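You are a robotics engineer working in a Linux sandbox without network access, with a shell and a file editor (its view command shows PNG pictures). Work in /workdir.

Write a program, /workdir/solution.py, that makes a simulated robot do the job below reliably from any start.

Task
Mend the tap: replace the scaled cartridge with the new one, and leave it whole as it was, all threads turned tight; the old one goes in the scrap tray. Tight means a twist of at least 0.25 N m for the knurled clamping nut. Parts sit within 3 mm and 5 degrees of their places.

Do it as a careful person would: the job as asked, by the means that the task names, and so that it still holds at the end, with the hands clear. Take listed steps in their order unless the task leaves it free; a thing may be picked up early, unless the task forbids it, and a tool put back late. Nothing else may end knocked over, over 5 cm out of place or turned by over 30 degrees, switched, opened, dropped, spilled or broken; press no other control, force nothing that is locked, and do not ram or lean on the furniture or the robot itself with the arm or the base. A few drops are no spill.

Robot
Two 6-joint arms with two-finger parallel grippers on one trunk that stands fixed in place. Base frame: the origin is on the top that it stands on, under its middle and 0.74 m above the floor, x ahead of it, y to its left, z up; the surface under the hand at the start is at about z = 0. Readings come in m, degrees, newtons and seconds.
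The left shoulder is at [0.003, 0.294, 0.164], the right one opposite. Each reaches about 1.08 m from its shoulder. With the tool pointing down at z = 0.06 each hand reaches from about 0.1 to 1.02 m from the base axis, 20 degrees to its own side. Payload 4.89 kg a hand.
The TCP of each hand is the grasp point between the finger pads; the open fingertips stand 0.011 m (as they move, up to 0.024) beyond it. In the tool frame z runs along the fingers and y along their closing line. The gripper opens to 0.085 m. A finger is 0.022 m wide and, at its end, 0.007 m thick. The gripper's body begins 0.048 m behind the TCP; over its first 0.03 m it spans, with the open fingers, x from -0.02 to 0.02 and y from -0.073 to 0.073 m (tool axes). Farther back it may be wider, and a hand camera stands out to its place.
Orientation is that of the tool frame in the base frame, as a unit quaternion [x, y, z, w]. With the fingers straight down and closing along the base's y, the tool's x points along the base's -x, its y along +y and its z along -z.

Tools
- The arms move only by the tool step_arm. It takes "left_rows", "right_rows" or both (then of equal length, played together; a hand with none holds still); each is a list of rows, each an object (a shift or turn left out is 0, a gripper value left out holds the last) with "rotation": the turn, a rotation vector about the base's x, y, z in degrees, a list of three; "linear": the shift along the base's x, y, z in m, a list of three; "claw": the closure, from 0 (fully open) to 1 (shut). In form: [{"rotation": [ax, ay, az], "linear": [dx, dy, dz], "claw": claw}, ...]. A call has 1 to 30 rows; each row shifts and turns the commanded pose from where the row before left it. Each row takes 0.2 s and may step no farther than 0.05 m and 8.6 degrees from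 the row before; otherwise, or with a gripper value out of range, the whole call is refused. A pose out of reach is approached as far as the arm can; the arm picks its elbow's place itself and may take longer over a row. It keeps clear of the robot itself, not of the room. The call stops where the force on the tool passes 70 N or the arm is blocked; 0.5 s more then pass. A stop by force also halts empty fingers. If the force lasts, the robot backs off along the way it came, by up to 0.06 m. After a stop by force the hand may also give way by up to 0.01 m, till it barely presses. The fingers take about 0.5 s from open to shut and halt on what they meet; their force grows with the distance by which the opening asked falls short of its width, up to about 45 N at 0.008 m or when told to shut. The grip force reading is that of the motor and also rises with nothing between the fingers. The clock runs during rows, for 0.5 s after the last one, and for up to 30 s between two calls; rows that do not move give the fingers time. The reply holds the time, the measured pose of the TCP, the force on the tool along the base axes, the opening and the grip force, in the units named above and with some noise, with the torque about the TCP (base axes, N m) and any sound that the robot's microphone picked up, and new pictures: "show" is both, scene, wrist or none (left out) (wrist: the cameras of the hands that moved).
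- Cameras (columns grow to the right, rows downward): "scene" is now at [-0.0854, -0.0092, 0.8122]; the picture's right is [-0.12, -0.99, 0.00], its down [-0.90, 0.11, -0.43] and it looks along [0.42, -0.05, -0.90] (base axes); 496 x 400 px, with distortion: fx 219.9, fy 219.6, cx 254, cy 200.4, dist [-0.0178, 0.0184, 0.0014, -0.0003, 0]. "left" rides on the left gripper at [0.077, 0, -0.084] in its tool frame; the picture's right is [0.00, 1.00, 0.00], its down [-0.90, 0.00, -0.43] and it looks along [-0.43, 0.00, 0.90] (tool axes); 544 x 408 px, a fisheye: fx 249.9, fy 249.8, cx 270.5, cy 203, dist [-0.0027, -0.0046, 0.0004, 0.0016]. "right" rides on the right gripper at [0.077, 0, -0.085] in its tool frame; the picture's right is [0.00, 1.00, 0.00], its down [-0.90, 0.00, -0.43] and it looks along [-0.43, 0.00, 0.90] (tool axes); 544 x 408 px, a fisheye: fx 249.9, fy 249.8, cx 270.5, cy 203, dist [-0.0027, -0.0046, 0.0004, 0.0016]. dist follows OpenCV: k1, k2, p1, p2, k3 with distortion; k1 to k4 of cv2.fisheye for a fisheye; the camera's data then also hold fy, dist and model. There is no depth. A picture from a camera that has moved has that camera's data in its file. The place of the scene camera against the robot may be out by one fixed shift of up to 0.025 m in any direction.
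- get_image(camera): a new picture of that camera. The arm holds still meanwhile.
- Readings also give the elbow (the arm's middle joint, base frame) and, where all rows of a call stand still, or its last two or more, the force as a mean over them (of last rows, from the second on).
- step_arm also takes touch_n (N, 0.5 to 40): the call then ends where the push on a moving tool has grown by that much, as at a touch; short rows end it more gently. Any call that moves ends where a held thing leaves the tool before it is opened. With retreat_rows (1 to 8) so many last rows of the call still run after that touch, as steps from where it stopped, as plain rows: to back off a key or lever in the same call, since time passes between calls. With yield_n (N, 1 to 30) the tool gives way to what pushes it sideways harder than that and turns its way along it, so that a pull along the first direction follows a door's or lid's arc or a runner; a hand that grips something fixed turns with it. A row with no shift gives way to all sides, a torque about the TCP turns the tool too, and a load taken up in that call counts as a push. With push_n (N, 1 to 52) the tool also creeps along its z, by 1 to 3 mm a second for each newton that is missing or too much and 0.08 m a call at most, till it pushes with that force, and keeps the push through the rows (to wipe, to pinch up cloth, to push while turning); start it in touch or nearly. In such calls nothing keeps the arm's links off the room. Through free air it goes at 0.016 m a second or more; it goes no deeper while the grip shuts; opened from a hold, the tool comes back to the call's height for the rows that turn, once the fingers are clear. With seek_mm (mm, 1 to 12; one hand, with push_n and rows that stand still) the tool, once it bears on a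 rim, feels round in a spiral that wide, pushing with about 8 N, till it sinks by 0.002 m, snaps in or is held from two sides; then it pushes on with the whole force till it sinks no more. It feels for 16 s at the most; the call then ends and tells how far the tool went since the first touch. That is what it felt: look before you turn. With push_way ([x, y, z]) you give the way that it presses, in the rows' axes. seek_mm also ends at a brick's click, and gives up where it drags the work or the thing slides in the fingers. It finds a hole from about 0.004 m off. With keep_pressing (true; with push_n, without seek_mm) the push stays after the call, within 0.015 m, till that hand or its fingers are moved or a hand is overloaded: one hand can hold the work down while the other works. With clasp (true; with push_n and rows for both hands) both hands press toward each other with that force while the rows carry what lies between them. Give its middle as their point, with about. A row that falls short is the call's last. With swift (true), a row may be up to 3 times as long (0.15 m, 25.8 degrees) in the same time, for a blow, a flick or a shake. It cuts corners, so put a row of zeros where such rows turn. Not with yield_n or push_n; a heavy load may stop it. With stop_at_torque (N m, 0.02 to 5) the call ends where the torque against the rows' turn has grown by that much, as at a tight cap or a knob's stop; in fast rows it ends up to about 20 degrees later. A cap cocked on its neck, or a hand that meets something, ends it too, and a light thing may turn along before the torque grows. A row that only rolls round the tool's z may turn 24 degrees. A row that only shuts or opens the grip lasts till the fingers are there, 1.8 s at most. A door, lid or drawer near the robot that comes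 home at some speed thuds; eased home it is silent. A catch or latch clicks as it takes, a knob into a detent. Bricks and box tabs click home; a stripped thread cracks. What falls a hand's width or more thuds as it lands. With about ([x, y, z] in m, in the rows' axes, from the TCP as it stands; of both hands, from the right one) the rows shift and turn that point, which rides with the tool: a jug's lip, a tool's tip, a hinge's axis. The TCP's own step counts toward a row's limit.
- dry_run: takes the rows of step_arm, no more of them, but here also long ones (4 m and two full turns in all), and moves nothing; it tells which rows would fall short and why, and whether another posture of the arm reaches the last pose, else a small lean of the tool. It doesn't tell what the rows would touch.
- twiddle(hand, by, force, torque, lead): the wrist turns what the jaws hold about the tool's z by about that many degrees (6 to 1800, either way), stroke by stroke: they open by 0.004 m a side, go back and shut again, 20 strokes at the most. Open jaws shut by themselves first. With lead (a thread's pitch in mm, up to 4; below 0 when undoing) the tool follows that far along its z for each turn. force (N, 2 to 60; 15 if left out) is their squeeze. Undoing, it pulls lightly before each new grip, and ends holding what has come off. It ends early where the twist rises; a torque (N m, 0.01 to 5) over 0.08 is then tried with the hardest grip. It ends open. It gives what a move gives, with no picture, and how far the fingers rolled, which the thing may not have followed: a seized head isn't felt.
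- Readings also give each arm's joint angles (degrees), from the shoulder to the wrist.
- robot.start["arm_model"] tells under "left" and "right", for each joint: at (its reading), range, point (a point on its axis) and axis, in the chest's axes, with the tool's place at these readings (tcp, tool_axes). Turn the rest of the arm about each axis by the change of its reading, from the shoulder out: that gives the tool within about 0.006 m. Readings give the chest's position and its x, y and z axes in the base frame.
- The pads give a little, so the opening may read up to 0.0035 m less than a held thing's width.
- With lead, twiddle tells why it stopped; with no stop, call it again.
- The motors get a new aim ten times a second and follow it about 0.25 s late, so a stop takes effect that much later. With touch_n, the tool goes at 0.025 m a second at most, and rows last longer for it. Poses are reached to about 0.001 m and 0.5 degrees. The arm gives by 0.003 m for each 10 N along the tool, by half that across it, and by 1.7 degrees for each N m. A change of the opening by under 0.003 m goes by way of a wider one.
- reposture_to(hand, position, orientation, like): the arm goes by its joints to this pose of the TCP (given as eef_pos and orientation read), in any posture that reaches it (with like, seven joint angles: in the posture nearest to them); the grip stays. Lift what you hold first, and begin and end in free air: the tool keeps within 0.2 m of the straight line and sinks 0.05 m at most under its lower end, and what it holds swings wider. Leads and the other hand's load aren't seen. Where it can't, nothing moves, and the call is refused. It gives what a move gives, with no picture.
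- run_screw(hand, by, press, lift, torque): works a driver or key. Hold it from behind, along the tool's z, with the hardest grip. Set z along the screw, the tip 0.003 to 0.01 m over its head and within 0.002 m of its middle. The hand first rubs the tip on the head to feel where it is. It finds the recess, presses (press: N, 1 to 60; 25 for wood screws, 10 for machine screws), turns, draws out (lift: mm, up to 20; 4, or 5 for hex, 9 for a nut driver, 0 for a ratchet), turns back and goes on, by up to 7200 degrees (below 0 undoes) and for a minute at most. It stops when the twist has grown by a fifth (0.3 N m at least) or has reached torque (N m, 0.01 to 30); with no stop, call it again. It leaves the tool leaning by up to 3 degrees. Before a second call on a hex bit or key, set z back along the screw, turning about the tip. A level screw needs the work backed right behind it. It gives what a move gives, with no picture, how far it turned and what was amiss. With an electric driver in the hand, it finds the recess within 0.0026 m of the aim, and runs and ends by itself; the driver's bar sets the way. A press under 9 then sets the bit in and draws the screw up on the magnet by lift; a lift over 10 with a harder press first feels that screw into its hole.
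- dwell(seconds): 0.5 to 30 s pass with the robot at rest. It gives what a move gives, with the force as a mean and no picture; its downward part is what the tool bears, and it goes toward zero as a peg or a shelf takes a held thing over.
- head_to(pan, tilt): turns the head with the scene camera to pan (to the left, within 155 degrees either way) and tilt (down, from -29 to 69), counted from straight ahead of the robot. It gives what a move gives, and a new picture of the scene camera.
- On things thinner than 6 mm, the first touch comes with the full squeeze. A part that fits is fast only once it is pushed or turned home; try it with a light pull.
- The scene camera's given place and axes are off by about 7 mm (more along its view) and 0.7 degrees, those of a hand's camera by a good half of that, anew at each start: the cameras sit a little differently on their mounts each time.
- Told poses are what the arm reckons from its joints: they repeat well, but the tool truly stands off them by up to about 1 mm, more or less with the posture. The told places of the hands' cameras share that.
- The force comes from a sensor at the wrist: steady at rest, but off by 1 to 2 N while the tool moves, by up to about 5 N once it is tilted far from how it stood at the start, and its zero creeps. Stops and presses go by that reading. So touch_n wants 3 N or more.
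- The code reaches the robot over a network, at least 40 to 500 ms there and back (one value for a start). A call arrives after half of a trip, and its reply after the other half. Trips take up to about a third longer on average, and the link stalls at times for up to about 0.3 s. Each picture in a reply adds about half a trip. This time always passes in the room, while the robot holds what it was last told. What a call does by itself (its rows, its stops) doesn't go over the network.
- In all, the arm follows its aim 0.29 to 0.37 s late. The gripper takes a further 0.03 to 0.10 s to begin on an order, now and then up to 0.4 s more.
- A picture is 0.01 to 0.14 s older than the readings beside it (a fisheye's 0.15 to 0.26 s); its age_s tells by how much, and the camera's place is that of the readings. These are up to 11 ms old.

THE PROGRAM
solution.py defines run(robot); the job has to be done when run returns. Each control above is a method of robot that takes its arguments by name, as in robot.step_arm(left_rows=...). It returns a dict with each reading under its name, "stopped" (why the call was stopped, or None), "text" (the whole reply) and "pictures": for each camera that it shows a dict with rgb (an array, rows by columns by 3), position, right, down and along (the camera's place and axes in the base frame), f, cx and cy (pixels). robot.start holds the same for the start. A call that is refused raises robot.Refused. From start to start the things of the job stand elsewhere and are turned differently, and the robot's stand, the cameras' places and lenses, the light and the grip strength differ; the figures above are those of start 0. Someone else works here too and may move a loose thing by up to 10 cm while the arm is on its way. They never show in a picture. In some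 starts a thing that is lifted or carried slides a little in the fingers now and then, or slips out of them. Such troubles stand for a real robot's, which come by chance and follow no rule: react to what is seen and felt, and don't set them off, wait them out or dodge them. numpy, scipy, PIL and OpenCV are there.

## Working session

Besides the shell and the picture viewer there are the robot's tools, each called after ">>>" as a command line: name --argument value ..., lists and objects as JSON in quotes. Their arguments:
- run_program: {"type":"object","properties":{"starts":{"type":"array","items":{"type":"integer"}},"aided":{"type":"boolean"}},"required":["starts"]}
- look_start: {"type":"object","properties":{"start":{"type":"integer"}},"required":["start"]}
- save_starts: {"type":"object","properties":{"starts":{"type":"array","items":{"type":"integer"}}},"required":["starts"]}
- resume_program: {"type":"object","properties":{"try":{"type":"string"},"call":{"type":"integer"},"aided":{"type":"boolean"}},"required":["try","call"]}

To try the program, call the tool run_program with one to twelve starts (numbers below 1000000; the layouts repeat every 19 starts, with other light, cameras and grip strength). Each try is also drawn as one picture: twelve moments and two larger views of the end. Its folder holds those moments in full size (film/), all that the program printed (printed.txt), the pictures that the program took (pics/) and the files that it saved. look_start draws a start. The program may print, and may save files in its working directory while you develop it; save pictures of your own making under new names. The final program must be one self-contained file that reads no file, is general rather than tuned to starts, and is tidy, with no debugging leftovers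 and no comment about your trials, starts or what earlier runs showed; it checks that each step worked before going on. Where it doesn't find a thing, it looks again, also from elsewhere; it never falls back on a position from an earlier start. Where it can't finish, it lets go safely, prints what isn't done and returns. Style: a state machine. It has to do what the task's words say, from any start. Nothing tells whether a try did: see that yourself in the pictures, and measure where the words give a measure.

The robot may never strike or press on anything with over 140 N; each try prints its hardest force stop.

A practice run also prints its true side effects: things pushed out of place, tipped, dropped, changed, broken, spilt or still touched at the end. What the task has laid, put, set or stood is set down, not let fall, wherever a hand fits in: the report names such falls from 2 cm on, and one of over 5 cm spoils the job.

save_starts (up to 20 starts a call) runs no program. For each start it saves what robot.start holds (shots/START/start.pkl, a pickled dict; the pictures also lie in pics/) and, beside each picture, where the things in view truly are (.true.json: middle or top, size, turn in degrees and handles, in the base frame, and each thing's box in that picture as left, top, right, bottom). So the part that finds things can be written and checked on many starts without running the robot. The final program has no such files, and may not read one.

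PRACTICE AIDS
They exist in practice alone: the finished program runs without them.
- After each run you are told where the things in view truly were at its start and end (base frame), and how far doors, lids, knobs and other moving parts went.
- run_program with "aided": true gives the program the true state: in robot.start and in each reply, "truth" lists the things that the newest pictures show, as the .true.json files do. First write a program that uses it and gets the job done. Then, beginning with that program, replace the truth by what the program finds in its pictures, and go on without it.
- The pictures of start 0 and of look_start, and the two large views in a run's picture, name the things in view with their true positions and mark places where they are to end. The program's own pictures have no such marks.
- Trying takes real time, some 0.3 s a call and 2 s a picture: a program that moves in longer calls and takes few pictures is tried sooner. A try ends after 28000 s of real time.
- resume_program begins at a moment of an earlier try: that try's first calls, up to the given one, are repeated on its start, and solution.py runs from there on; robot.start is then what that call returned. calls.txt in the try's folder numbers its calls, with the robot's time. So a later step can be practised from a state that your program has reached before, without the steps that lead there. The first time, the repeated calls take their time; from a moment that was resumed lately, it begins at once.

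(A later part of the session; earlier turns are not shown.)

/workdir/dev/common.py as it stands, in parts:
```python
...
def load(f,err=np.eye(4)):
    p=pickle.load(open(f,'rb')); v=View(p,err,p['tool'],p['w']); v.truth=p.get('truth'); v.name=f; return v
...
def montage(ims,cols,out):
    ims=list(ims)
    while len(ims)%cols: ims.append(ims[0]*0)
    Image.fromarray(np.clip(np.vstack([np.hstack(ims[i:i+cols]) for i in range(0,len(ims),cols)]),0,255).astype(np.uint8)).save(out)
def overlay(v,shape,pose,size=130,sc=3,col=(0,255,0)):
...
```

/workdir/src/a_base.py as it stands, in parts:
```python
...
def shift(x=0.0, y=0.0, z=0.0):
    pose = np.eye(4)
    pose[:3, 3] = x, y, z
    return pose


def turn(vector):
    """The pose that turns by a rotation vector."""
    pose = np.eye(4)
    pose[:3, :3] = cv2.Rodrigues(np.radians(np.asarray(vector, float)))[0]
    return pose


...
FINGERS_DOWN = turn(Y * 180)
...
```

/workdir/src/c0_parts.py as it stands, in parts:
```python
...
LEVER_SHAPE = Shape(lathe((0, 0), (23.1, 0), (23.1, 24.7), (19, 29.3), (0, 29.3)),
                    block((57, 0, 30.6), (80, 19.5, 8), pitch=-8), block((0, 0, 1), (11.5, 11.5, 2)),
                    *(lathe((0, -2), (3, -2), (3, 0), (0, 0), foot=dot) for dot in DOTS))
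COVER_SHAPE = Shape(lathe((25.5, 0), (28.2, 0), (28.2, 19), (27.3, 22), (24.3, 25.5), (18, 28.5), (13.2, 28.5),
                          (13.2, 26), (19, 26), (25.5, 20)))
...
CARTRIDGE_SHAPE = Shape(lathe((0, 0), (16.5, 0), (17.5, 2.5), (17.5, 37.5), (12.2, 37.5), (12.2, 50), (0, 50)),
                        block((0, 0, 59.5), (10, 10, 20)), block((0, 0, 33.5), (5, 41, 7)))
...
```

```bash
cd /workdir; cut -c1-230 runs/017_start1/log.txt
```

```text
MAKE_ROOM lever t0.0 p[ 520.4 -361.4  411.3] r10 s0 f[0. 0. 0.] mz0.0 w85.0  cpu2
FIND_TAP lever t4.9 p[ 520.4 -361.4  411.2] r10 s0 f[ 0.1  0.  -0.3] mz0.0 w85.0  cpu2
    find_tray True [310. 195.   0.] y84.0 l0.0
    blots [(290, -99), (405, 400), (240, 395), (495, 345), (335, 480)]
FIND_TRAY lever t47.1 p[290.5 -99.7 184.8] r135 s0 f[0.  0.1 0.2] mz-0.01 w85.0  cpu3
    find_tray True [310. 195.   0.] y84.0 l0.0
    blots [(380, -179)]
    tap [284.6 -98.9  -0.1] y-0.0 l0.0
FIND new cartridge t47.1 p[290.5 -99.7 184.8] r135 s0 f[0.  0.1 0.2] mz-0.01 w85.0  cpu6
    blots [(380, -179)]
    recognise pics[13, 14, 15] [ 379.8 -179.5    0. ] y17.7 l0.0 ['0.46 [ 379.8 -179.5    0. ] y17.7 l0.0', '0.22 [ 374.8 -174.4    4.2] y-56.3 l13.6'] true ([0.38, -0.181, 0.035], -72.0, 0)
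PICK lever t61.4 p[ 381.3 -180.1  124.6] r-120 s0 f[-0.5  0.2  0. ] mz0.0 w85.0  cpu8
    feel False t72.1 p[323.2 -99.1 139.6] r-32 s0 f[-0.1  0.4  0.5] mz0.0 w35.1 
    close_on True t74.3 p[ 323. -100.  140.] r-32 s0 f[-0.2 -3.9  1.1] mz0.02 w19.5 
    take_up [38.4  0.  29.6]
    seen pic16 ['0.45 [284.2 -99.3 110.4] y-0.0 l0.0']
LIFT lever t74.3 p[ 323. -100.  140.] r-32 s0 f[-0.2 -3.9  1.1] mz0.02 w19.5  cpu8
    feel False t75.5 p[322.8 -99.2 149.5] r-32 s0 f[ 0.1 -0.4 -2.4] mz0.01 w19.5 heard: pop
SET_ASIDE lever t76.9 p[322.4 -99.1 175.1] r-32 s0 f[-0.2  0.1 -2.1] mz0.0 w19.5  cpu8
    carry [ 140. -100.    0.] y60.0 l0.0 t81.6 p[160.  -66.7  44.2] r7 s0 f[-0.1  0.5 -1.3] mz0.01 w19.5 
    check_hold True pic17 [38.4  0.  29.6] ['0.34 [140.9 -99.9  15.5] y60.0 l0.1', '0.37 [141.4 -99.1  15. ] y60.0 l1.5']
    feel False t84.3 p[160.4 -66.4  34.5] r7 s0 f[ 0.1  0.  -1.3] mz0.01 w19.5 
    feel True t86.2 p[160.3 -66.6  29.4] r7 s0 f[-0.3  0.1  0.7] mz0.01 w19.5 stopped in row 6 (right hand): the force on the tool changed by as muc
FIND lever t89.3 p[160.1 -66.7  79.5] r7 s0 f[-0.2  0.3 -0.6] mz0.01 w35.5  cpu9
    blots [(145, -94), (45, -39), (45, 25), (-29, -49), (695, -134)]
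    recognise pics[18, 19, 20] [141.3 -98.7   0. ] y59.9 l0.0 ['0.40 [141.3 -98.7   0. ] y59.9 l0.0', '0.44 [140.6 -99.    0.9] y59.7 l1.3'] true ([0.16, -0.068, 0.02], -30.0, 0)
PICK cover t102.4 p[122.  -52.7 115. ] r-127 s0 f[-0.2  0.1  0.1] mz0.0 w84.6  cpu16
    feel False t116.8 p[285.7 -97.9 101.5] r-125 s0 f[-0.4  0.3  0.2] mz0.01 w72.9 
    close_on True t119.0 p[285.3 -98.2 101.7] r-125 s0 f[-0.5  0.2  0.2] mz0.0 w56.6 
    take_up [-0.7  0.  21.6]
    seen pic21 ['0.41 [285.3 -99.1  80.1] y-78.1 l0.0']
LIFT cover t119.0 p[285.3 -98.2 101.7] r-125 s0 f[-0.5  0.2  0.2] mz0.0 w56.6  cpu16
    feel False t120.2 p[285.2 -98.2 111.6] r-125 s0 f[ 0.   0.2 -0.9] mz-0.02 w56.6 heard: pop
SET_ASIDE cover t122.2 p[285.1 -98.4 167.2] r-125 s0 f[-0.4  0.4 -0.8] mz-0.01 w56.6  cpu16
    carry [ 340. -285.    0.] y-90.0 l0.0 t126.3 p[ 340.3 -283.4   36.6] r-91 s0 f[-0.2 -0.1 -0.2] mz-0.01 w56.6 
    check_hold True pic22 [-0.7  0.  21.6] ['0.35 [ 340.3 -284.1   16.2] y-90.1 l0.1', '0.36 [ 340.3 -290.1   14.8] y-90.1 l20.9']
    feel False t129.0 p[ 341.  -283.6   26.6] r-90 s0 f[-0.2  0.2  0. ] mz0.01 w56.6 
    feel True t130.7 p[ 341.1 -283.4   21.4] r-91 s0 f[ 0.3 -0.4  0.5] mz0.0 w56.6 stopped in row 6 (right hand): the force on the tool changed by as muc
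FIND cover t134.5 p[ 340.  -283.4   71.6] r-91 s0 f[-0.2  0.  -0.4] mz-0.01 w72.5  cpu17
    blots [(335, -279), (545, 235), (675, 310), (10, -359)]
    recognise pics[23, 24, 25] [ 340.8 -284.4    0. ] y17.6 l0.0 ['0.42 [ 340.8 -284.4    0. ] y17.6 l0.0', '0.40 [ 341.3 -281.1    2.4] y-98.3 l6.7'] true ([0.341, -0.285, 0.014], -90.0, 0)
PICK clamping nut t143.9 p[ 365.3 -327.7  115.1] r128 s0 f[-0.4  0.3 -0.2] mz0.0 w85.0  cpu19
    feel False t153.7 p[284.8 -97.8 105.3] r130 s0 f[-0.2 -0.2 -0.1] mz0.0 w65.1 
    close_on True t155.9 p[284.3 -99.7 105. ] r130 s0 f[-5.4 -7.3  4.6] mz-0.18 w49.5 
    take_up [ 0.1  0.  23.1]
    seen pic26 ['0.50 [285.  -99.   81.9] y167.7 l0.0']
UNSCREW clamping nut t155.9 p[284.3 -99.7 105. ] r130 s0 f[-5.4 -7.3  4.6] mz-0.18 w49.5  cpu19
    twist False t156.9 p[284.3 -99.9 105. ] r145 s0 f[-1.7 -7.4 -0.1] mz0.04 w49.5 
    nut_is_free False t159.3 p[284.3 -99.8 105.1] r145 s1 f[-2.8 -6.8  1.6] mz0.0 w49.1 
    close_on True t168.0 p[285.7 -98.  107.5] r-145 s0 f[ 2.7 -0.9  1.6] mz0.04 w49.5 
    take_up [-1.2  0.  23.1]
    twist False t171.4 p[286.7 -99.9 108.9] r145 s1 f[ 7.7 -6.4 -3.1] mz-0.02 w49.5 
    nut_is_free False t173.8 p[286.7 -99.8 109. ] r145 s1 f[ 6.6 -6.9 -1.7] mz-0.02 w49.5 
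    close_on True t181.6 p[285.5 -98.6 108.3] r-145 s0 f[ 4.  -3.2 -0.5] mz-0.03 w49.5 
    take_up [-0.5  0.  23.9]
    twist False t184.9 p[286.3 -99.7 109.2] r145 s0 f[ 5.2 -5.3 -3.6] mz-0.06 w49.5 
    nut_is_free False t187.3 p[286.3 -99.7 109.2] r145 s1 f[ 8.4 -5.8 -5.3] mz-0.02 w49.5 
    close_on True t195.4 p[285.5 -98.3 109.1] r-145 s0 f[ 4.1 -3.6 -0.3] mz0.01 w49.5 
    take_up [-0.7  0.  24.7]
    twist False t198.8 p[286.4 -99.9 110.1] r145 s0 f[ 8.2 -6.6 -4.4] mz-0.05 w49.5 
    nut_is_free False t201.2 p[286.4 -99.9 110.2] r145 s0 f[ 9.  -6.1 -6.5] mz-0.02 w49.5 
    close_on True t209.5 p[285.6 -98.3 108.9] r-145 s0 f[ 3.5 -3.1 -0.1] mz0.01 w49.1 
    take_up [-0.8  0.  24.5]
    twist False t212.9 p[285.9 -99.4 110.2] r145 s0 f[ 3.8 -4.5 -0.7] mz0.0 w49.1 
    nut_is_free True t214.2 p[284.8 -98.3 116.1] r145 s0 f[ 2.1 -1.9 -0.9] mz-0.01 w49.1 
LIFT clamping nut t214.2 p[284.8 -98.3 116.1] r145 s0 f[ 2.1 -1.9 -0.9] mz-0.01 w49.1  cpu19
    feel False t215.4 p[284.8 -98.2 126.2] r145 s0 f[-0.1  0.  -1.8] mz-0.01 w49.1 
SET_ASIDE clamping nut t217.2 p[284.5 -97.9 170. ] r145 s0 f[ 0.   0.1 -1.5] mz-0.03 w49.1  cpu19
    carry [170.  80.   0.] y165.0 l0.0 t221.5 p[171.4  80.3  41.5] r103 s0 f[ 0.   0.2 -0.7] mz0.0 w49.1 
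    check_hold True pic27 [-0.8 -0.  21. ] ['0.45 [170.5  80.7  20.5] y165.2 l0.1', '0.46 [169.9  80.8  19.7] y165.2 l3.6']
    feel False t224.5 p[171.3  80.5  26. ] r103 s0 f[-0.3 -0.2 -0.6] mz-0.01 w49.1 
    feel True t225.9 p[171.1  80.5  23.2] r103 s0 f[-0.3  0.   0.3] mz0.0 w49.1 stopped in row 4 (right hand): the force on the tool changed by as muc
FIND clamping nut t229.1 p[170.9  80.3  73.7] r103 s0 f[-0.1 -0.2 -0.5] mz-0.01 w65.5  cpu20
    blots [(170, 85)]
    recognise pics[28, 29, 30] [169.3  81.7   0. ] y-3.7 l0.0 ['0.56 [169.3  81.7   0. ] y-3.7 l0.0', '0.59 [169.6  81.8   1. ] y94.2 l1.4'] true ([0.17, 0.081, 0.009], -9.0, 0)
PICK scaled cartridge t240.6 p[143.9 123.2 115. ] r-125 s0 f[-0.1 -0.3  0.3] mz0.0 w85.0  cpu22
    feel False t250.1 p[285.4 -97.5 134.1] r-125 s0 f[0.  0.2 0.6] mz0.0 w26.5 
    close_on True t252.7 p[285.4 -97.5 134.1] r-125 s0 f[-0.1  0.3  0.2] mz0.0 w10.1 
    take_up [-1.5  0.  76.2]
    seen pic31 ['0.38 [285.1 -98.3  57.9] y176.8 l0.0']
LIFT scaled cartridge t252.7 p[285.4 -97.5 134.1] r-125 s0 f[-0.1  0.3  0.2] mz0.0 w10.1  cpu22
    feel False t253.9 p[285.7 -97.4 143.9] r-125 s0 f[ 0.2 -0.4 -0.9] mz-0.01 w10.1 
SCRAP scaled cartridge t255.7 p[285.5 -97.6 186.5] r-125 s0 f[-0.3  0.1 -1. ] mz-0.01 w10.1  cpu22
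    carry [310. 195.   4.] y-120.0 l0.0 t260.3 p[309.3 196.9 120.3] r-86 s0 f[-0.1  0.  -0.7] mz0.01 w10.1 
    find_tray True [310. 200.   0.] y84.0 l0.0
    check_hold True pic33 [-1.5  0.  76.2] ['0.38 [310.3 196.1  45. ] y-119.9 l0.2', '0.40 [309.9 196.4  47.4] y-119.9 l1.2']
    feel False t265.7 p[309.4 197.   85.3] r-86 s0 f[ 0.  -0.2 -0.4] mz-0.01 w10.1 
    feel True t267.6 p[309.2 195.9  79.9] r-86 s0 f[0.2 0.3 0.4] mz-0.01 w10.1 stopped in row 6 (right hand): the force on the tool changed by as muc
FIND scaled cartridge t270.8 p[309.5 196.5 130. ] r-86 s0 f[ 0.2  0.  -0.4] mz-0.02 w26.1  cpu22
    blots [(355, 495), (400, 495), (5, 140), (315, 195), (375, 215)]
    recognise pics[34, 35, 36] [311.3 195.5   4. ] y60.3 l0.0 ['0.42 [311.3 195.5   4. ] y60.3 l0.0', '0.22 [315.2 192.1   4.3] y137.1 l6.1'] true ([0.311, 0.195, 0.039], -30.0, 0)
    find_tray True [310. 200.   0.] y84.0 l0.0
FIND new cartridge t281.7 p[360.3 193.3 114.8] r123 s0 f[-0.1 -0.6 -0.2] mz0.0 w85.0  cpu25
    blots [(380, -179)]
    recognise pics[37, 38, 39] [ 379.8 -179.4    0. ] y20.4 l0.0 ['0.46 [ 379.8 -179.4    0. ] y20.4 l0.0', '0.25 [ 386.8 -184.3    0.3] y138.7 l11.0'] true ([0.38, -0.181, 0.035], -72.0, 0)
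PICK new cartridge t295.9 p[ 391.6 -129.9  115. ] r-126 s0 f[-0.3 -0.3 -0.4] mz-0.01 w85.0  cpu27
    feel False t304.7 p[ 380.3 -178.5   75.4] r-87 s0 f[-0.3  0.2 -0.1] mz0.0 w26.5 
    close_on True t307.2 p[ 380.3 -178.6   75.4] r-87 s0 f[-0.4  0.1 -0.1] mz-0.01 w10.1 
    take_up [-0.4  0.  75.4]
    seen pic40 ['0.51 [ 379.3 -178.8    0. ] y-163.5 l0.0']
LIFT new cartridge t307.2 p[ 380.3 -178.6   75.4] r-87 s0 f[-0.4  0.1 -0.1] mz-0.01 w10.1  cpu27
    feel False t308.4 p[ 379.9 -178.5   85. ] r-87 s0 f[-0.2  0.2 -1.1] mz-0.01 w10.1 
FIT new cartridge t309.6 p[ 379.9 -178.6  100.2] r-87 s0 f[ 0.   0.4 -0.8] mz-0.02 w10.1  cpu27
    settle None t317.1 p[284.3 -99.2 175.8] r55 s0 f[ 0.  -0.1 -0.3] mz-0.01 w10.1 
    check_hold True pic41 [-0.4 -0.  73.5] ['0.38 [284.5 -98.7 102.4] y-0.3 l0.1', '0.38 [284.5 -97.4  99.8] y-0.3 l0.1']
    feel True t320.1 p[284.9 -99.5 165.6] r55 s0 f[ 0.2 -0.9 -0.8] mz-0.02 w10.1 stopped in row 5 (right hand): the force on the tool changed by as muc
    feel True t321.4 p[ 284.8 -100.   164.5] r55 s0 f[ 1.  -2.6 -1.5] mz-0.03 w10.1 stopped in row 4 (right hand): the force on the tool changed by as muc
    check_hold True pic42 [-0.4 -0.  73.5] ['0.39 [ 285.1 -100.1   91.5] y-0.3 l0.5', '0.34 [ 285.1 -105.7   86.6] y-0.3 l11.0']
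    feel True t324.1 p[285.  -99.8 164.7] r55 s0 f[ 0.4 -1.1 -0.6] mz-0.02 w10.1 stopped in row 4 (right hand): the force on the tool changed by as muc
    seek None t329.0 p[ 284.9 -101.1  133.3] r55 s0 f[ 0.1 -0.2  0.9] mz-0.02 w10.1 the right tool went since the first touch: [0.0004, -0.0011, -0.0313] stopped in row 3 (right hand): it sank and bears again, or is held fro
    lower True proud 1.9 at [ 0.  -1.5 59.9] y-0.0 l0.3
PRESS_HOME new cartridge t329.0 p[ 284.9 -101.1  133.3] r55 s0 f[ 0.1 -0.2  0.9] mz-0.02 w10.1 the right tool went since the first touch: [0.0004, -0.0011, -0.0313] stopped in row 3 (right hand): it sank and bears again, or is hel
    bear None t330.4 p[ 285.  -101.1  133.2] r55 s0 f[-0.9 -0.5  5.5] mz-0.01 w10.1 
    bear None t331.8 p[ 285.  -101.1  133.3] r55 s0 f[ 0.  -0.2  0.5] mz-0.01 w10.1 
INSPECT new cartridge t334.9 p[ 284.8 -101.   183.1] r55 s0 f[-0.2  0.  -0.6] mz-0.02 w25.7  cpu28
    seen pic45 ['0.41 [284.9 -98.7  57.7] y0.4 l0.4']
FIND clamping nut t344.9 p[280.  -48.9 189.6] r-126 s0 f[ 0.2 -0.3  0.2] mz-0.02 w84.6  cpu28
    blots [(165, 85)]
    recognise pics[46, 47, 48] [169.4  81.8   0. ] y-7.8 l0.0 ['0.56 [169.4  81.8   0. ] y-7.8 l0.0', '0.60 [169.5  82.1   1.1] y49.9 l2.0'] true ([0.17, 0.081, 0.009], -9.0, 0)
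PICK clamping nut t358.0 p[219.   84.2 114.7] r125 s0 f[-0.5 -0.1 -0.1] mz-0.01 w84.6  cpu30
    feel False t366.3 p[169.1  81.5  22.8] r124 s0 f[0.  0.4 0.3] mz0.0 w64.7 
    close_on True t368.9 p[169.2  81.5  22.8] r124 s0 f[-0.1  0.1  0.6] mz0.0 w49.1 
    take_up [ 0.2  0.  22.8]
    seen pic49 ['0.59 [169.4  81.6   0. ] y-166.1 l0.0']
LIFT clamping nut t368.9 p[169.2  81.5  22.8] r124 s0 f[-0.1  0.1  0.6] mz0.0 w49.1  cpu30
    feel False t370.1 p[169.1  81.2  32.5] r124 s0 f[-0.2  0.1 -1.7] mz-0.01 w49.1 
FIT clamping nut t371.3 p[169.3  81.6  47.8] r124 s0 f[-0.2  0.  -1.3] mz-0.01 w49.1  cpu30
    settle None t376.2 p[284.4 -99.2 158.7] r145 s0 f[ 0.2  0.  -0.6] mz0.01 w49.1 
    check_hold True pic50 [ 0.2  0.  22.8] ['0.49 [284.6 -99.3 136.8] y179.8 l0.1', '0.55 [287.2 -99.3 139.2] y179.8 l1.8']
    feel True t381.1 p[284.4 -99.7 109.3] r145 s0 f[-0.1 -0.4  0.7] mz0.01 w49.1 stopped in row 14 (right hand): the force on the tool changed by as mu
    lower True proud 4.6 at [-0.  -0.9 86.6] y179.8 l0.2
SCREW_ON clamping nut t381.1 p[284.4 -99.7 109.3] r145 s0 f[-0.1 -0.4  0.7] mz0.01 w49.1 stopped in row 14 (right hand): the force on the tool changed by as mu cpu31
    bear None t382.5 p[284.4 -99.6 109.3] r145 s0 f[-0.4 -4.4  3.6] mz0.0 w49.1 
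    twist False t387.3 p[ 285.  -100.4  107.9] r-145 s0 f[-1.4 -4.7  6.4] mz0.03 w49.1 
    nut_is_free False t389.7 p[ 285.  -100.4  107.9] r-145 s0 f[-0.1 -4.6  3.9] mz0.02 w49.1 
TIGHTEN clamping nut t389.7 p[ 285.  -100.4  107.9] r-145 s0 f[-0.1 -4.6  3.9] mz0.02 w49.1  cpu31
    close_on True t397.9 p[284.5 -99.8 106.7] r145 s0 f[ 0.4 -0.7  0.4] mz-0.01 w49.5 
    take_up [ 0.1  0.  22.3]
    twist False t402.5 p[ 285.  -100.1  105.7] r-130 s0 f[ 4.5 -1.8 -0.1] mz-0.02 w49.5 
    close_on True t412.2 p[284.6 -99.6 107.2] r145 s0 f[ 0.6 -3.5 -0.5] mz0.04 w49.1 
    take_up [ 0.   0.  22.8]
    twist False t416.8 p[285.2 -99.8 105.7] r-130 s0 f[ 3.7 -4.   3.3] mz0.03 w48.8 
    close_on True t425.6 p[284.8 -99.6 106.3] r145 s0 f[ 0.  -1.6  0.7] mz-0.05 w48.8 
    take_up [-0.3  0.  21.9]
    twist True t430.1 p[285.3 -99.8 105.2] r-114 s0 f[ 2.1  2.7 -0.2] mz-0.71 w48.8 stopped in row 19 (right hand): the torque grew by the amount asked; t
INSPECT clamping nut t437.5 p[ 284.9 -100.   155.3] r-115 s0 f[ 0.1  0.  -0.5] mz-0.01 w65.1  cpu31
    seen pic53 ['0.51 [284.8 -99.   82.3] y1.0 l1.4']
FIND cover t446.9 p[ 330.2 -120.1  189.9] r129 s0 f[-0.3  0.1  0.1] mz-0.01 w85.0  cpu31
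    blots [(335, -279), (455, -129), (550, 240), (640, 305), (5, -359)]
    recognise pics[54, 55, 56] [ 340.8 -284.5    0. ] y-13.4 l0.0 ['0.41 [ 340.8 -284.5    0. ] y-13.4 l0.0', '0.34 [ 341.  -280.3    3.7] y-87.9 l9.7'] true ([0.341, -0.285, 0.014], -90.0, 0)
PICK cover t457.7 p[ 366.1 -240.4  115.2] r-125 s0 f[-0.5 -0.2 -0.3] mz-0.01 w85.0  cpu33
    feel False t466.0 p[ 341.5 -284.2   21.4] r-132 s0 f[-0.5 -0.2  0.5] mz-0.01 w72.9 
    close_on True t467.8 p[ 341.4 -284.2   21.5] r-132 s0 f[-0.3 -0.1  0.7] mz-0.01 w56.9 
    take_up [-0.4  0.  21.5]
    seen pic57 ['0.44 [ 341.4 -284.6    0. ] y-142.1 l0.0']
LIFT cover t467.8 p[ 341.4 -284.2   21.5] r-132 s0 f[-0.3 -0.1  0.7] mz-0.01 w56.9  cpu33
    feel False t468.9 p[ 341.1 -284.3   31.3] r-132 s0 f[-0.1  0.3 -0.8] mz-0.01 w56.9 
FIT cover t470.1 p[ 341.3 -284.4   46.7] r-131 s0 f[-0.5  0.1 -0.7] mz-0.03 w56.9  cpu33
    settle None t481.2 p[283.7 -99.5 156.8] r-5 s1 f[ 0.  -0.2 -0.5] mz0.0 w56.9 
    check_hold True pic58 [-0.4  0.  19.8] ['0.21 [284.3 -99.2 137.1] y30.3 l0.3', '0.29 [292.2 -94.5 132.4] y30.3 l15.9']
    feel True t486.2 p[284.2 -99.5 108.6] r-5 s1 f[ 0.  -0.9 -0.7] mz-0.02 w56.9 stopped in row 15 (right hand): the force on the tool changed by as mu
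    feel True t488.0 p[ 284.3 -100.1  101.7] r-4 s1 f[ 0.6 -1.4 -0.3] mz0.01 w56.9 heard: snap stopped in row 6 (right hand): the force on the tool changed by as muc
    lower True proud 1.8 at [ 0.2 -0.9 82. ] y30.4 l0.2
PRESS_HOME cover t488.0 p[ 284.3 -100.1  101.7] r-4 s1 f[ 0.6 -1.4 -0.3] mz0.01 w56.9 heard: snap stopped in row 6 (right hand): the force on the tool changed by as muc cpu34
    bear None t489.4 p[ 284.3 -100.1  101.7] r-4 s1 f[-0.8 -5.7  6.4] mz0.06 w56.9 
    bear None t490.8 p[ 284.3 -100.1  101.7] r-4 s1 f[ 1.7 -4.2 -2.1] mz0.05 w56.9 
    bear None t492.2 p[ 284.3 -100.1  101.7] r-4 s1 f[ 0.6 -5.3  3.3] mz0.07 w56.9 
    bear None t493.6 p[ 284.3 -100.1  101.7] r-4 s1 f[ 1.4 -4.1 -0.4] mz0.07 w56.9 
INSPECT cover t497.1 p[284.  -99.4 151.9] r-5 s0 f[ 0.1  0.3 -0.6] mz0.0 w72.5  cpu34
    seen pic61 ['0.41 [284.7 -99.2  80.7] y1.2 l0.2']
FIND lever t507.7 p[ 330.2 -120.   190.6] r129 s0 f[-0.3 -0.1 -0.1] mz0.01 w85.0  cpu34
    blots [(145, -94), (45, -39), (585, -179), (690, -119), (-29, -49)]
    recognise pics[62, 63, 64] [141.2 -98.7   0. ] y59.9 l0.0 ['0.40 [141.2 -98.7   0. ] y59.9 l0.0', '0.45 [140.5 -99.2   0.9] y59.8 l1.5'] true ([0.16, -0.068, 0.02], -30.0, 0)
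PICK lever t520.3 p[122.9 -52.9 116. ] r-125 s0 f[0.  0.2 0.1] mz0.02 w85.0  cpu41
    feel False t537.5 p[159.5 -67.5  30.3] r10 s0 f[0.1 0.2 0.2] mz0.0 w35.1 
    close_on True t540.1 p[159.5 -67.5  30.4] r10 s0 f[-0.1  0.1  0.2] mz0.0 w19.5 
    take_up [36.7  0.  30.2]
    seen pic65 ['0.53 [140.8 -99.7   0. ] y59.9 l0.0']
LIFT lever t540.1 p[159.5 -67.5  30.4] r10 s0 f[-0.1  0.1  0.2] mz0.0 w19.5  cpu42
    feel False t541.3 p[159.4 -67.6  40.3] r10 s0 f[-0.1 -0.1 -1.9] mz-0.02 w19.5 
FIT lever t542.5 p[159.1 -67.8  55.5] r10 s0 f[ 0.1  0.1 -1.8] mz-0.01 w19.5  cpu42
    settle None t548.9 p[321.4 -98.6 166.1] r-32 s0 f[-0.4  0.  -1.3] mz0.0 w19.5 
    check_hold True pic66 [36.8 -0.  33.4] ['0.28 [284.7 -98.8 132.5] y0.2 l0.2', '0.31 [284.2 -98.8 135.5] y0.2 l0.7']
    feel True t552.8 p[321.7 -99.7 140.9] r-32 s0 f[ 1.8 -1.5 -3.3] mz0.04 w19.5 heard: snap stopped in row 8 (right hand): the force on the tool changed by as muc
    lower True proud -3.1 at [  0.5  -0.9 107.4] y0.3 l0.2
PRESS_HOME lever t552.8 p[321.7 -99.7 140.9] r-32 s0 f[ 1.8 -1.5 -3.3] mz0.04 w19.5 heard: snap stopped in row 8 (right hand): the force on the tool changed by as muc cpu42
    bear None t554.1 p[321.7 -99.7 140.9] r-31 s0 f[ 2.5 -4.9  5.3] mz0.06 w19.5 
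    bear None t555.5 p[321.7 -99.7 140.9] r-32 s0 f[ 5.2 -3.  -5.5] mz0.05 w19.5 
    bear None t556.9 p[321.7 -99.7 140.9] r-32 s0 f[ 3.3 -4.7  2.7] mz0.07 w19.5 
    bear None t558.3 p[321.7 -99.7 140.9] r-32 s0 f[ 4.5 -3.5 -2.4] mz0.06 w19.5 
INSPECT lever t561.9 p[320.4 -99.3 191.6] r-32 s0 f[-0.1  0.1 -0.8] mz-0.01 w35.5  cpu42
    seen pic69 ['0.42 [284.7 -99.4 111.6] y0.7 l0.7']
LOOK_OVER lever t572.2 p[ 329.9 -120.3  190.5] r129 s0 f[-0.1 -0.2  0.1] mz0.0 w85.0  cpu42
FIND scaled cartridge t572.2 p[ 329.9 -120.3  190.5] r129 s0 f[-0.1 -0.2  0.1] mz0.0 w85.0  cpu42
    blots [(325, 495), (355, 495), (395, 495), (235, 500), (5, 130)]
    recognise pics[70, 71, 72] [311.3 195.5   4. ] y60.9 l0.0 ['0.42 [311.3 195.5   4. ] y60.9 l0.0', '0.17 [321.  193.7   4.6] y178.6 l10.9'] true ([0.311, 0.195, 0.039], -30.0, 0)
    find_tray True [310. 200.   0.] y84.0 l0.0
LOOK_OVER scaled cartridge t585.4 p[288.7 238.7 115.8] r-121 s0 f[ 0.1 -0.2  0.1] mz0.02 w85.0  cpu45
FINISH scaled cartridge t585.4 p[288.7 238.7 115.8] r-121 s0 f[ 0.1 -0.2  0.1] mz0.02 w85.0  cpu45
```

```bash
cd /workdir && grep -n "FIND cover" runs/017_start2/log.txt | head; awk '/INSPECT clamping/{f=1} f' runs/017_start2/log.txt | head -60 | cut -c1-230
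```

```text
39:FIND cover t141.3 p[ 430.9 -151.1   72.1] r-108 s0 f[-0.5  0.4  0.5] mz-0.03 w73.3  cpu21
148:FIND cover t471.2 p[333.6 -65.8 189.8] r126 s0 f[0.3 0.5 0.5] mz0.01 w85.1  cpu38
155:FIND cover t489.2 p[ 431.4 -151.   210.3] r-130 s0 f[0.3 0.3 0.7] mz-0.02 w72.4  cpu40
185:FIND cover t561.8 p[ 413.8 -320.2   81.9] r7 s15 f[0.6 0.5 0.7] mz-0.02 w72.7  cpu44
210:FIND cover t618.6 p[ 553.1 -174.4   82.2] r3 s9 f[0.5 0.7 0.8] mz0.01 w72.7  cpu47
240:FIND cover t684.9 p[ 440.6 -315.4   82.6] r4 s14 f[ 0.2  0.5 -0.1] mz0.02 w72.7  cpu51
270:FIND cover t747.5 p[ 565.5 -176.4   82.3] r3 s15 f[0.5 0.2 0.4] mz-0.02 w72.7  cpu54
300:FIND cover t814.3 p[ 403.9 -300.2   80.6] r3 s15 f[0.6 0.7 1.3] mz-0.02 w72.4  cpu58
330:FIND cover t877.0 p[ 530.2 -178.3   81.4] r3 s15 f[0.9 0.7 1.4] mz0.0 w72.7  cpu61
360:FIND cover t942.6 p[ 548.4 -359.3   81.2] r10 s15 f[0.5 0.9 1.5] mz-0.04 w72.4  cpu64
INSPECT clamping nut t461.3 p[285.8 -50.4 155.8] r-126 s1 f[0.3 0.7 0.6] mz0.01 w65.2  cpu38
    seen pic52 ['0.48 [285.9 -49.7  82.5] y-5.3 l1.9']
FIND cover t471.2 p[333.6 -65.8 189.8] r126 s0 f[0.3 0.5 0.5] mz0.01 w85.1  cpu38
    blots [(430, -149), (505, -9), (480, 380)]
    recognise pics[53, 54, 55] [ 431.4 -150.6    0. ] y-37.3 l0.0 ['0.38 [ 431.4 -150.6    0. ] y-37.3 l0.0', '0.26 [ 438.  -147.7    6.4] y-154.8 l16.7'] true ([0.43, -0.151, 0.014], -60.0, 0)
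PICK cover t481.8 p[ 441.1 -101.9  115.5] r-125 s0 f[-0.3  0.7  1.1] mz0.0 w85.1  cpu40
  !! Setback('it is no longer where it was seen') t486.0 p[ 431.1 -150.4   71.6] r-131 s0 f[0.  0.7 1.2] mz0.01 w72.4 
    seen pic56 ['0.03 [ 448.  -150.8    0. ] y-113.2 l0.0']
RECOVER cover t486.0 p[ 431.1 -150.4   71.6] r-131 s0 f[0.  0.7 1.2] mz0.01 w72.4  cpu40
FIND cover t489.2 p[ 431.4 -151.   210.3] r-130 s0 f[0.3 0.3 0.7] mz-0.02 w72.4  cpu40
    blots [(500, -144), (300, -134), (175, -79), (360, -69), (445, 120)]
    recognise pics[60, 61, 62] [ 500.1 -146.4    0. ] y1.7 l0.0 ['0.39 [ 500.1 -146.4    0. ] y1.7 l0.0', '0.27 [ 491.4 -145.2    5.9] y16.6 l19.7'] true ([0.499, -0.147, 0.014], -57.0, 0)
PICK cover t508.8 p[ 476.8 -100.   115.9] r-85 s0 f[0.1 0.5 1.4] mz0.01 w85.1  cpu42
    feel False t516.7 p[ 500.1 -145.2   21.8] r-90 s0 f[0.3 0.6 1.8] mz0.0 w72.4 
    close_on True t518.5 p[ 500.1 -145.2   22. ] r-90 s0 f[0.8 0.5 1.7] mz0.0 w56.3 
    take_up [-1.  0. 22.]
    seen pic63 ['0.42 [ 500.2 -145.9    0. ] y-65.3 l0.0']
LIFT cover t518.5 p[ 500.1 -145.2   22. ] r-90 s0 f[0.8 0.5 1.7] mz0.0 w56.3  cpu43
    feel False t519.6 p[ 500.  -145.3   32.1] r-90 s0 f[0.8 0.8 0.9] mz0.01 w56.3 
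FIT cover t520.8 p[ 500.  -145.2   47.3] r-90 s0 f[0.5 0.7 1.1] mz0.0 w56.3  cpu43
    settle None t530.0 p[285.6 -50.7 157.8] r4 s0 f[0.6 0.6 1. ] mz-0.02 w56.3 
    check_hold True pic64 [-1.  -0.  18.5] ['0.29 [286.2 -50.  139.2] y45.0 l0.1', '0.28 [287.  -49.1 140.3] y45.0 l24.9']
    feel True t535.3 p[284.7 -50.1 102.3] r5 s0 f[-0.6  0.6 -1.8] mz-0.02 w56.3 heard: snap stopped in row 17 (right hand): the force on the tool changed by as mu
    feel True t536.5 p[284.7 -50.1 102.3] r5 s0 f[0.  0.  1.1] mz-0.03 w56.3 stopped in row 3 (right hand): the force on the tool changed by as muc
    check_hold True pic65 [-1.  -0.  18.5] ['0.29 [285.3 -49.3  83.3] y45.2 l0.3', '0.37 [284.5 -50.2  84.2] y45.2 l1.9']
    feel True t539.1 p[284.7 -50.1 102.3] r5 s0 f[ 0.3 -0.2  1.1] mz-0.02 w56.3 stopped in row 3 (right hand): the force on the tool changed by as muc
    seek None t543.8 p[284.7 -50.1 102.2] r4 s0 f[1.1 0.  0.8] mz-0.02 w56.3 the right tool went since the first touch: [0.0, 0.0, -0.0001] stopped in row 3 (right hand): it sank and bears again, or is held fro
    feel True t545.1 p[284.7 -50.1 102.2] r4 s0 f[-0.8  0.1  2.1] mz0.01 w56.3 stopped in row 3 (right hand): the force on the tool changed by as muc
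    feel True t546.5 p[284.7 -50.1 102.2] r4 s0 f[ 0.9 -0.1  1.4] mz-0.03 w56.3 stopped in row 4 (right hand): the force on the tool changed by as muc
    lower False proud 3.7 at [-0.5 -0.1 83.9] y44.9 l0.2
  !! Setback('it does not go home') t546.5 p[284.7 -50.1 102.2] r4 s0 f[ 0.9 -0.1  1.4] mz-0.03 w56.3 stopped in row 4 (right hand): the force on the tool changed by as muc
RECOVER cover t546.5 p[284.7 -50.1 102.2] r4 s0 f[ 0.9 -0.1  1.4] mz-0.03 w56.3 stopped in row 4 (right hand): the force on the tool changed by as muc cpu43
LIFT cover t546.5 p[284.7 -50.1 102.2] r4 s0 f[ 0.9 -0.1  1.4] mz-0.03 w56.3 stopped in row 4 (right hand): the force on the tool changed by as muc cpu43
    feel False t547.7 p[284.4 -50.3 111.6] r4 s0 f[0.1 0.7 0.2] mz-0.01 w56.3 heard: pop
SET_ASIDE cover t549.6 p[284.3 -50.6 164.1] r5 s0 f[0.9 0.9 0.7] mz-0.02 w56.3  cpu43
    carry [ 434.1 -320.     7.3] y0.0 l15.0 t554.8 p[ 428.8 -320.8   40. ] r7 s15 f[0.2 1.  1.7] mz-0.03 w56.3 
    check_hold True pic66 [-1.  -0.  18.5] ['0.32 [ 434.5 -320.8   22.2] y0.3 l15.0', '0.43 [ 433.1 -320.8   22.7] y0.3 l16.0']
    feel False t557.4 p[ 428.7 -320.6   29.8] r7 s15 f[0.  0.7 1.6] mz-0.01 w56.3 
    feel True t558.7 p[ 428.6 -320.6   28.1] r7 s15 f[0.1 0.1 2. ] mz0.01 w56.3 stopped in row 3 (right hand): the force on the tool changed by as muc
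FIND cover t561.8 p[ 413.8 -320.2   81.9] r7 s15 f[0.6 0.5 0.7] mz-0.02 w72.7  cpu44
    blots [(425, -319), (365, -74)]
    recognise pics[67, 68, 69] [ 428.8 -320.     0. ] y12.6 l0.0 ['0.41 [ 428.8 -320.     0. ] y12.6 l0.0', '0.25 [ 423.9 -316.     6.9] y-59.1 l17.4'] true ([0.428, -0.32, 0.014], 17.0, 0)
PICK cover t571.9 p[ 478.8 -307.5  114.8] r-162 s0 f[0.  0.6 1.2] mz-0.02 w84.8  cpu46
    feel False t580.2 p[ 428.8 -320.7   21.4] r-162 s0 f[0.4 0.4 0.9] mz0.02 w72.7 
    close_on True t581.9 p[ 428.8 -320.7   21.6] r-162 s0 f[0.5 0.5 1.3] mz0.02 w56.9 
    take_up [ 0.2  0.  21.6]
    seen pic70 ['0.39 [ 428.9 -319.2    0. ] y-176.2 l0.0']
LIFT cover t581.9 p[ 428.8 -320.7   21.6] r-162 s0 f[0.5 0.5 1.3] mz0.02 w56.9  cpu46
    feel False t583.1 p[ 428.8 -320.5   31.5] r-162 s0 f[0.7 0.6 0.5] mz0.0 w56.9 
FIT cover t584.2 p[ 428.8 -320.6   46.6] r-162 s0 f[0.2 0.7 0.6] mz0.0 w56.9  cpu46
    settle None t596.5 p[286.1 -48.7 157.1] r4 s0 f[0.1 0.4 0.5] mz0.01 w56.9 
    check_hold True pic71 [ 0.3 -0.  18. ] ['0.32 [285.9 -49.  139.2] y45.0 l0.4', '0.45 [285.2 -49.7 139.9] y45.0 l0.9']
    feel True t600.9 p[286.2 -48.8 118.5] r4 s0 f[0.3 0.5 0.9] mz-0.02 w56.9 stopped in row 12 (right hand): the force on the tool changed by as mu
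    feel True t603.2 p[285.3 -49.5 108.1] r4 s0 f[0.4 0.1 0.7] mz0.0 w56.9 stopped in row 8 (right hand): the force on the tool changed by as muc
    check_hold False pic72 [ 2.1 -0.  16.9] ['0.31 [285.2 -49.7  90.1] y45.0 l0.4', '0.44 [283.8 -51.1  91.3] y45.0 l6.6']
    lower False proud 11.4 at [-2.1 -1.7 91.6] y44.9 l6.6
  !! Setback('it does not go home') t604.1 p[285.4 -49.5 108.2] r4 s0 f[0.6 0.2 0.7] mz-0.01 w56.9 
RECOVER cover t604.1 p[285.4 -49.5 108.2] r4 s0 f[0.6 0.2 0.7] mz-0.01 w56.9  cpu47
LIFT cover t604.1 p[285.4 -49.5 108.2] r4 s0 f[0.6 0.2 0.7] mz-0.01 w56.9  cpu47
    feel False t605.6 p[285.5 -48.9 118.1] r4 s0 f[0.6 0.5 0.5] mz-0.01 w56.9 
```

```bash
cd /workdir && cat >> dev/common.py <<'E'
def pic(d,n):
    f=glob.glob(f'/workdir/runs/{d}/{n:03d}_*.pkl')[0]; return load(f,pickle.load(open(f,'rb'))['mount'])
E
cat > dev/t13.py <<'E'
from common import *
ims=[]
for d,n,S,x,z in [('017_start1',22,COVER_SHAPE,-.7,21.6),('017_start1',58,COVER_SHAPE,-.4,21.5),('017_start2',64,COVER_SHAPE,-1,22),('017_start2',71,COVER_SHAPE,.2,21.6),('017_start1',41,CARTRIDGE_SHAPE,-.4,75.4),('017_start1',66,LEVER_SHAPE,36.7,30.2)]:
    v=pic(d,n); P=v.tool@shift(x/1000,0,z/1000)@FINGERS_DOWN
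    if S is CARTRIDGE_SHAPE: P=P@turn(Z*90)
    ims.append(overlay(v,S,P,200,3))
montage(ims,3,'/workdir/v1.png')
E
cd dev && python3 t13.py
```

```text
(no output)
```

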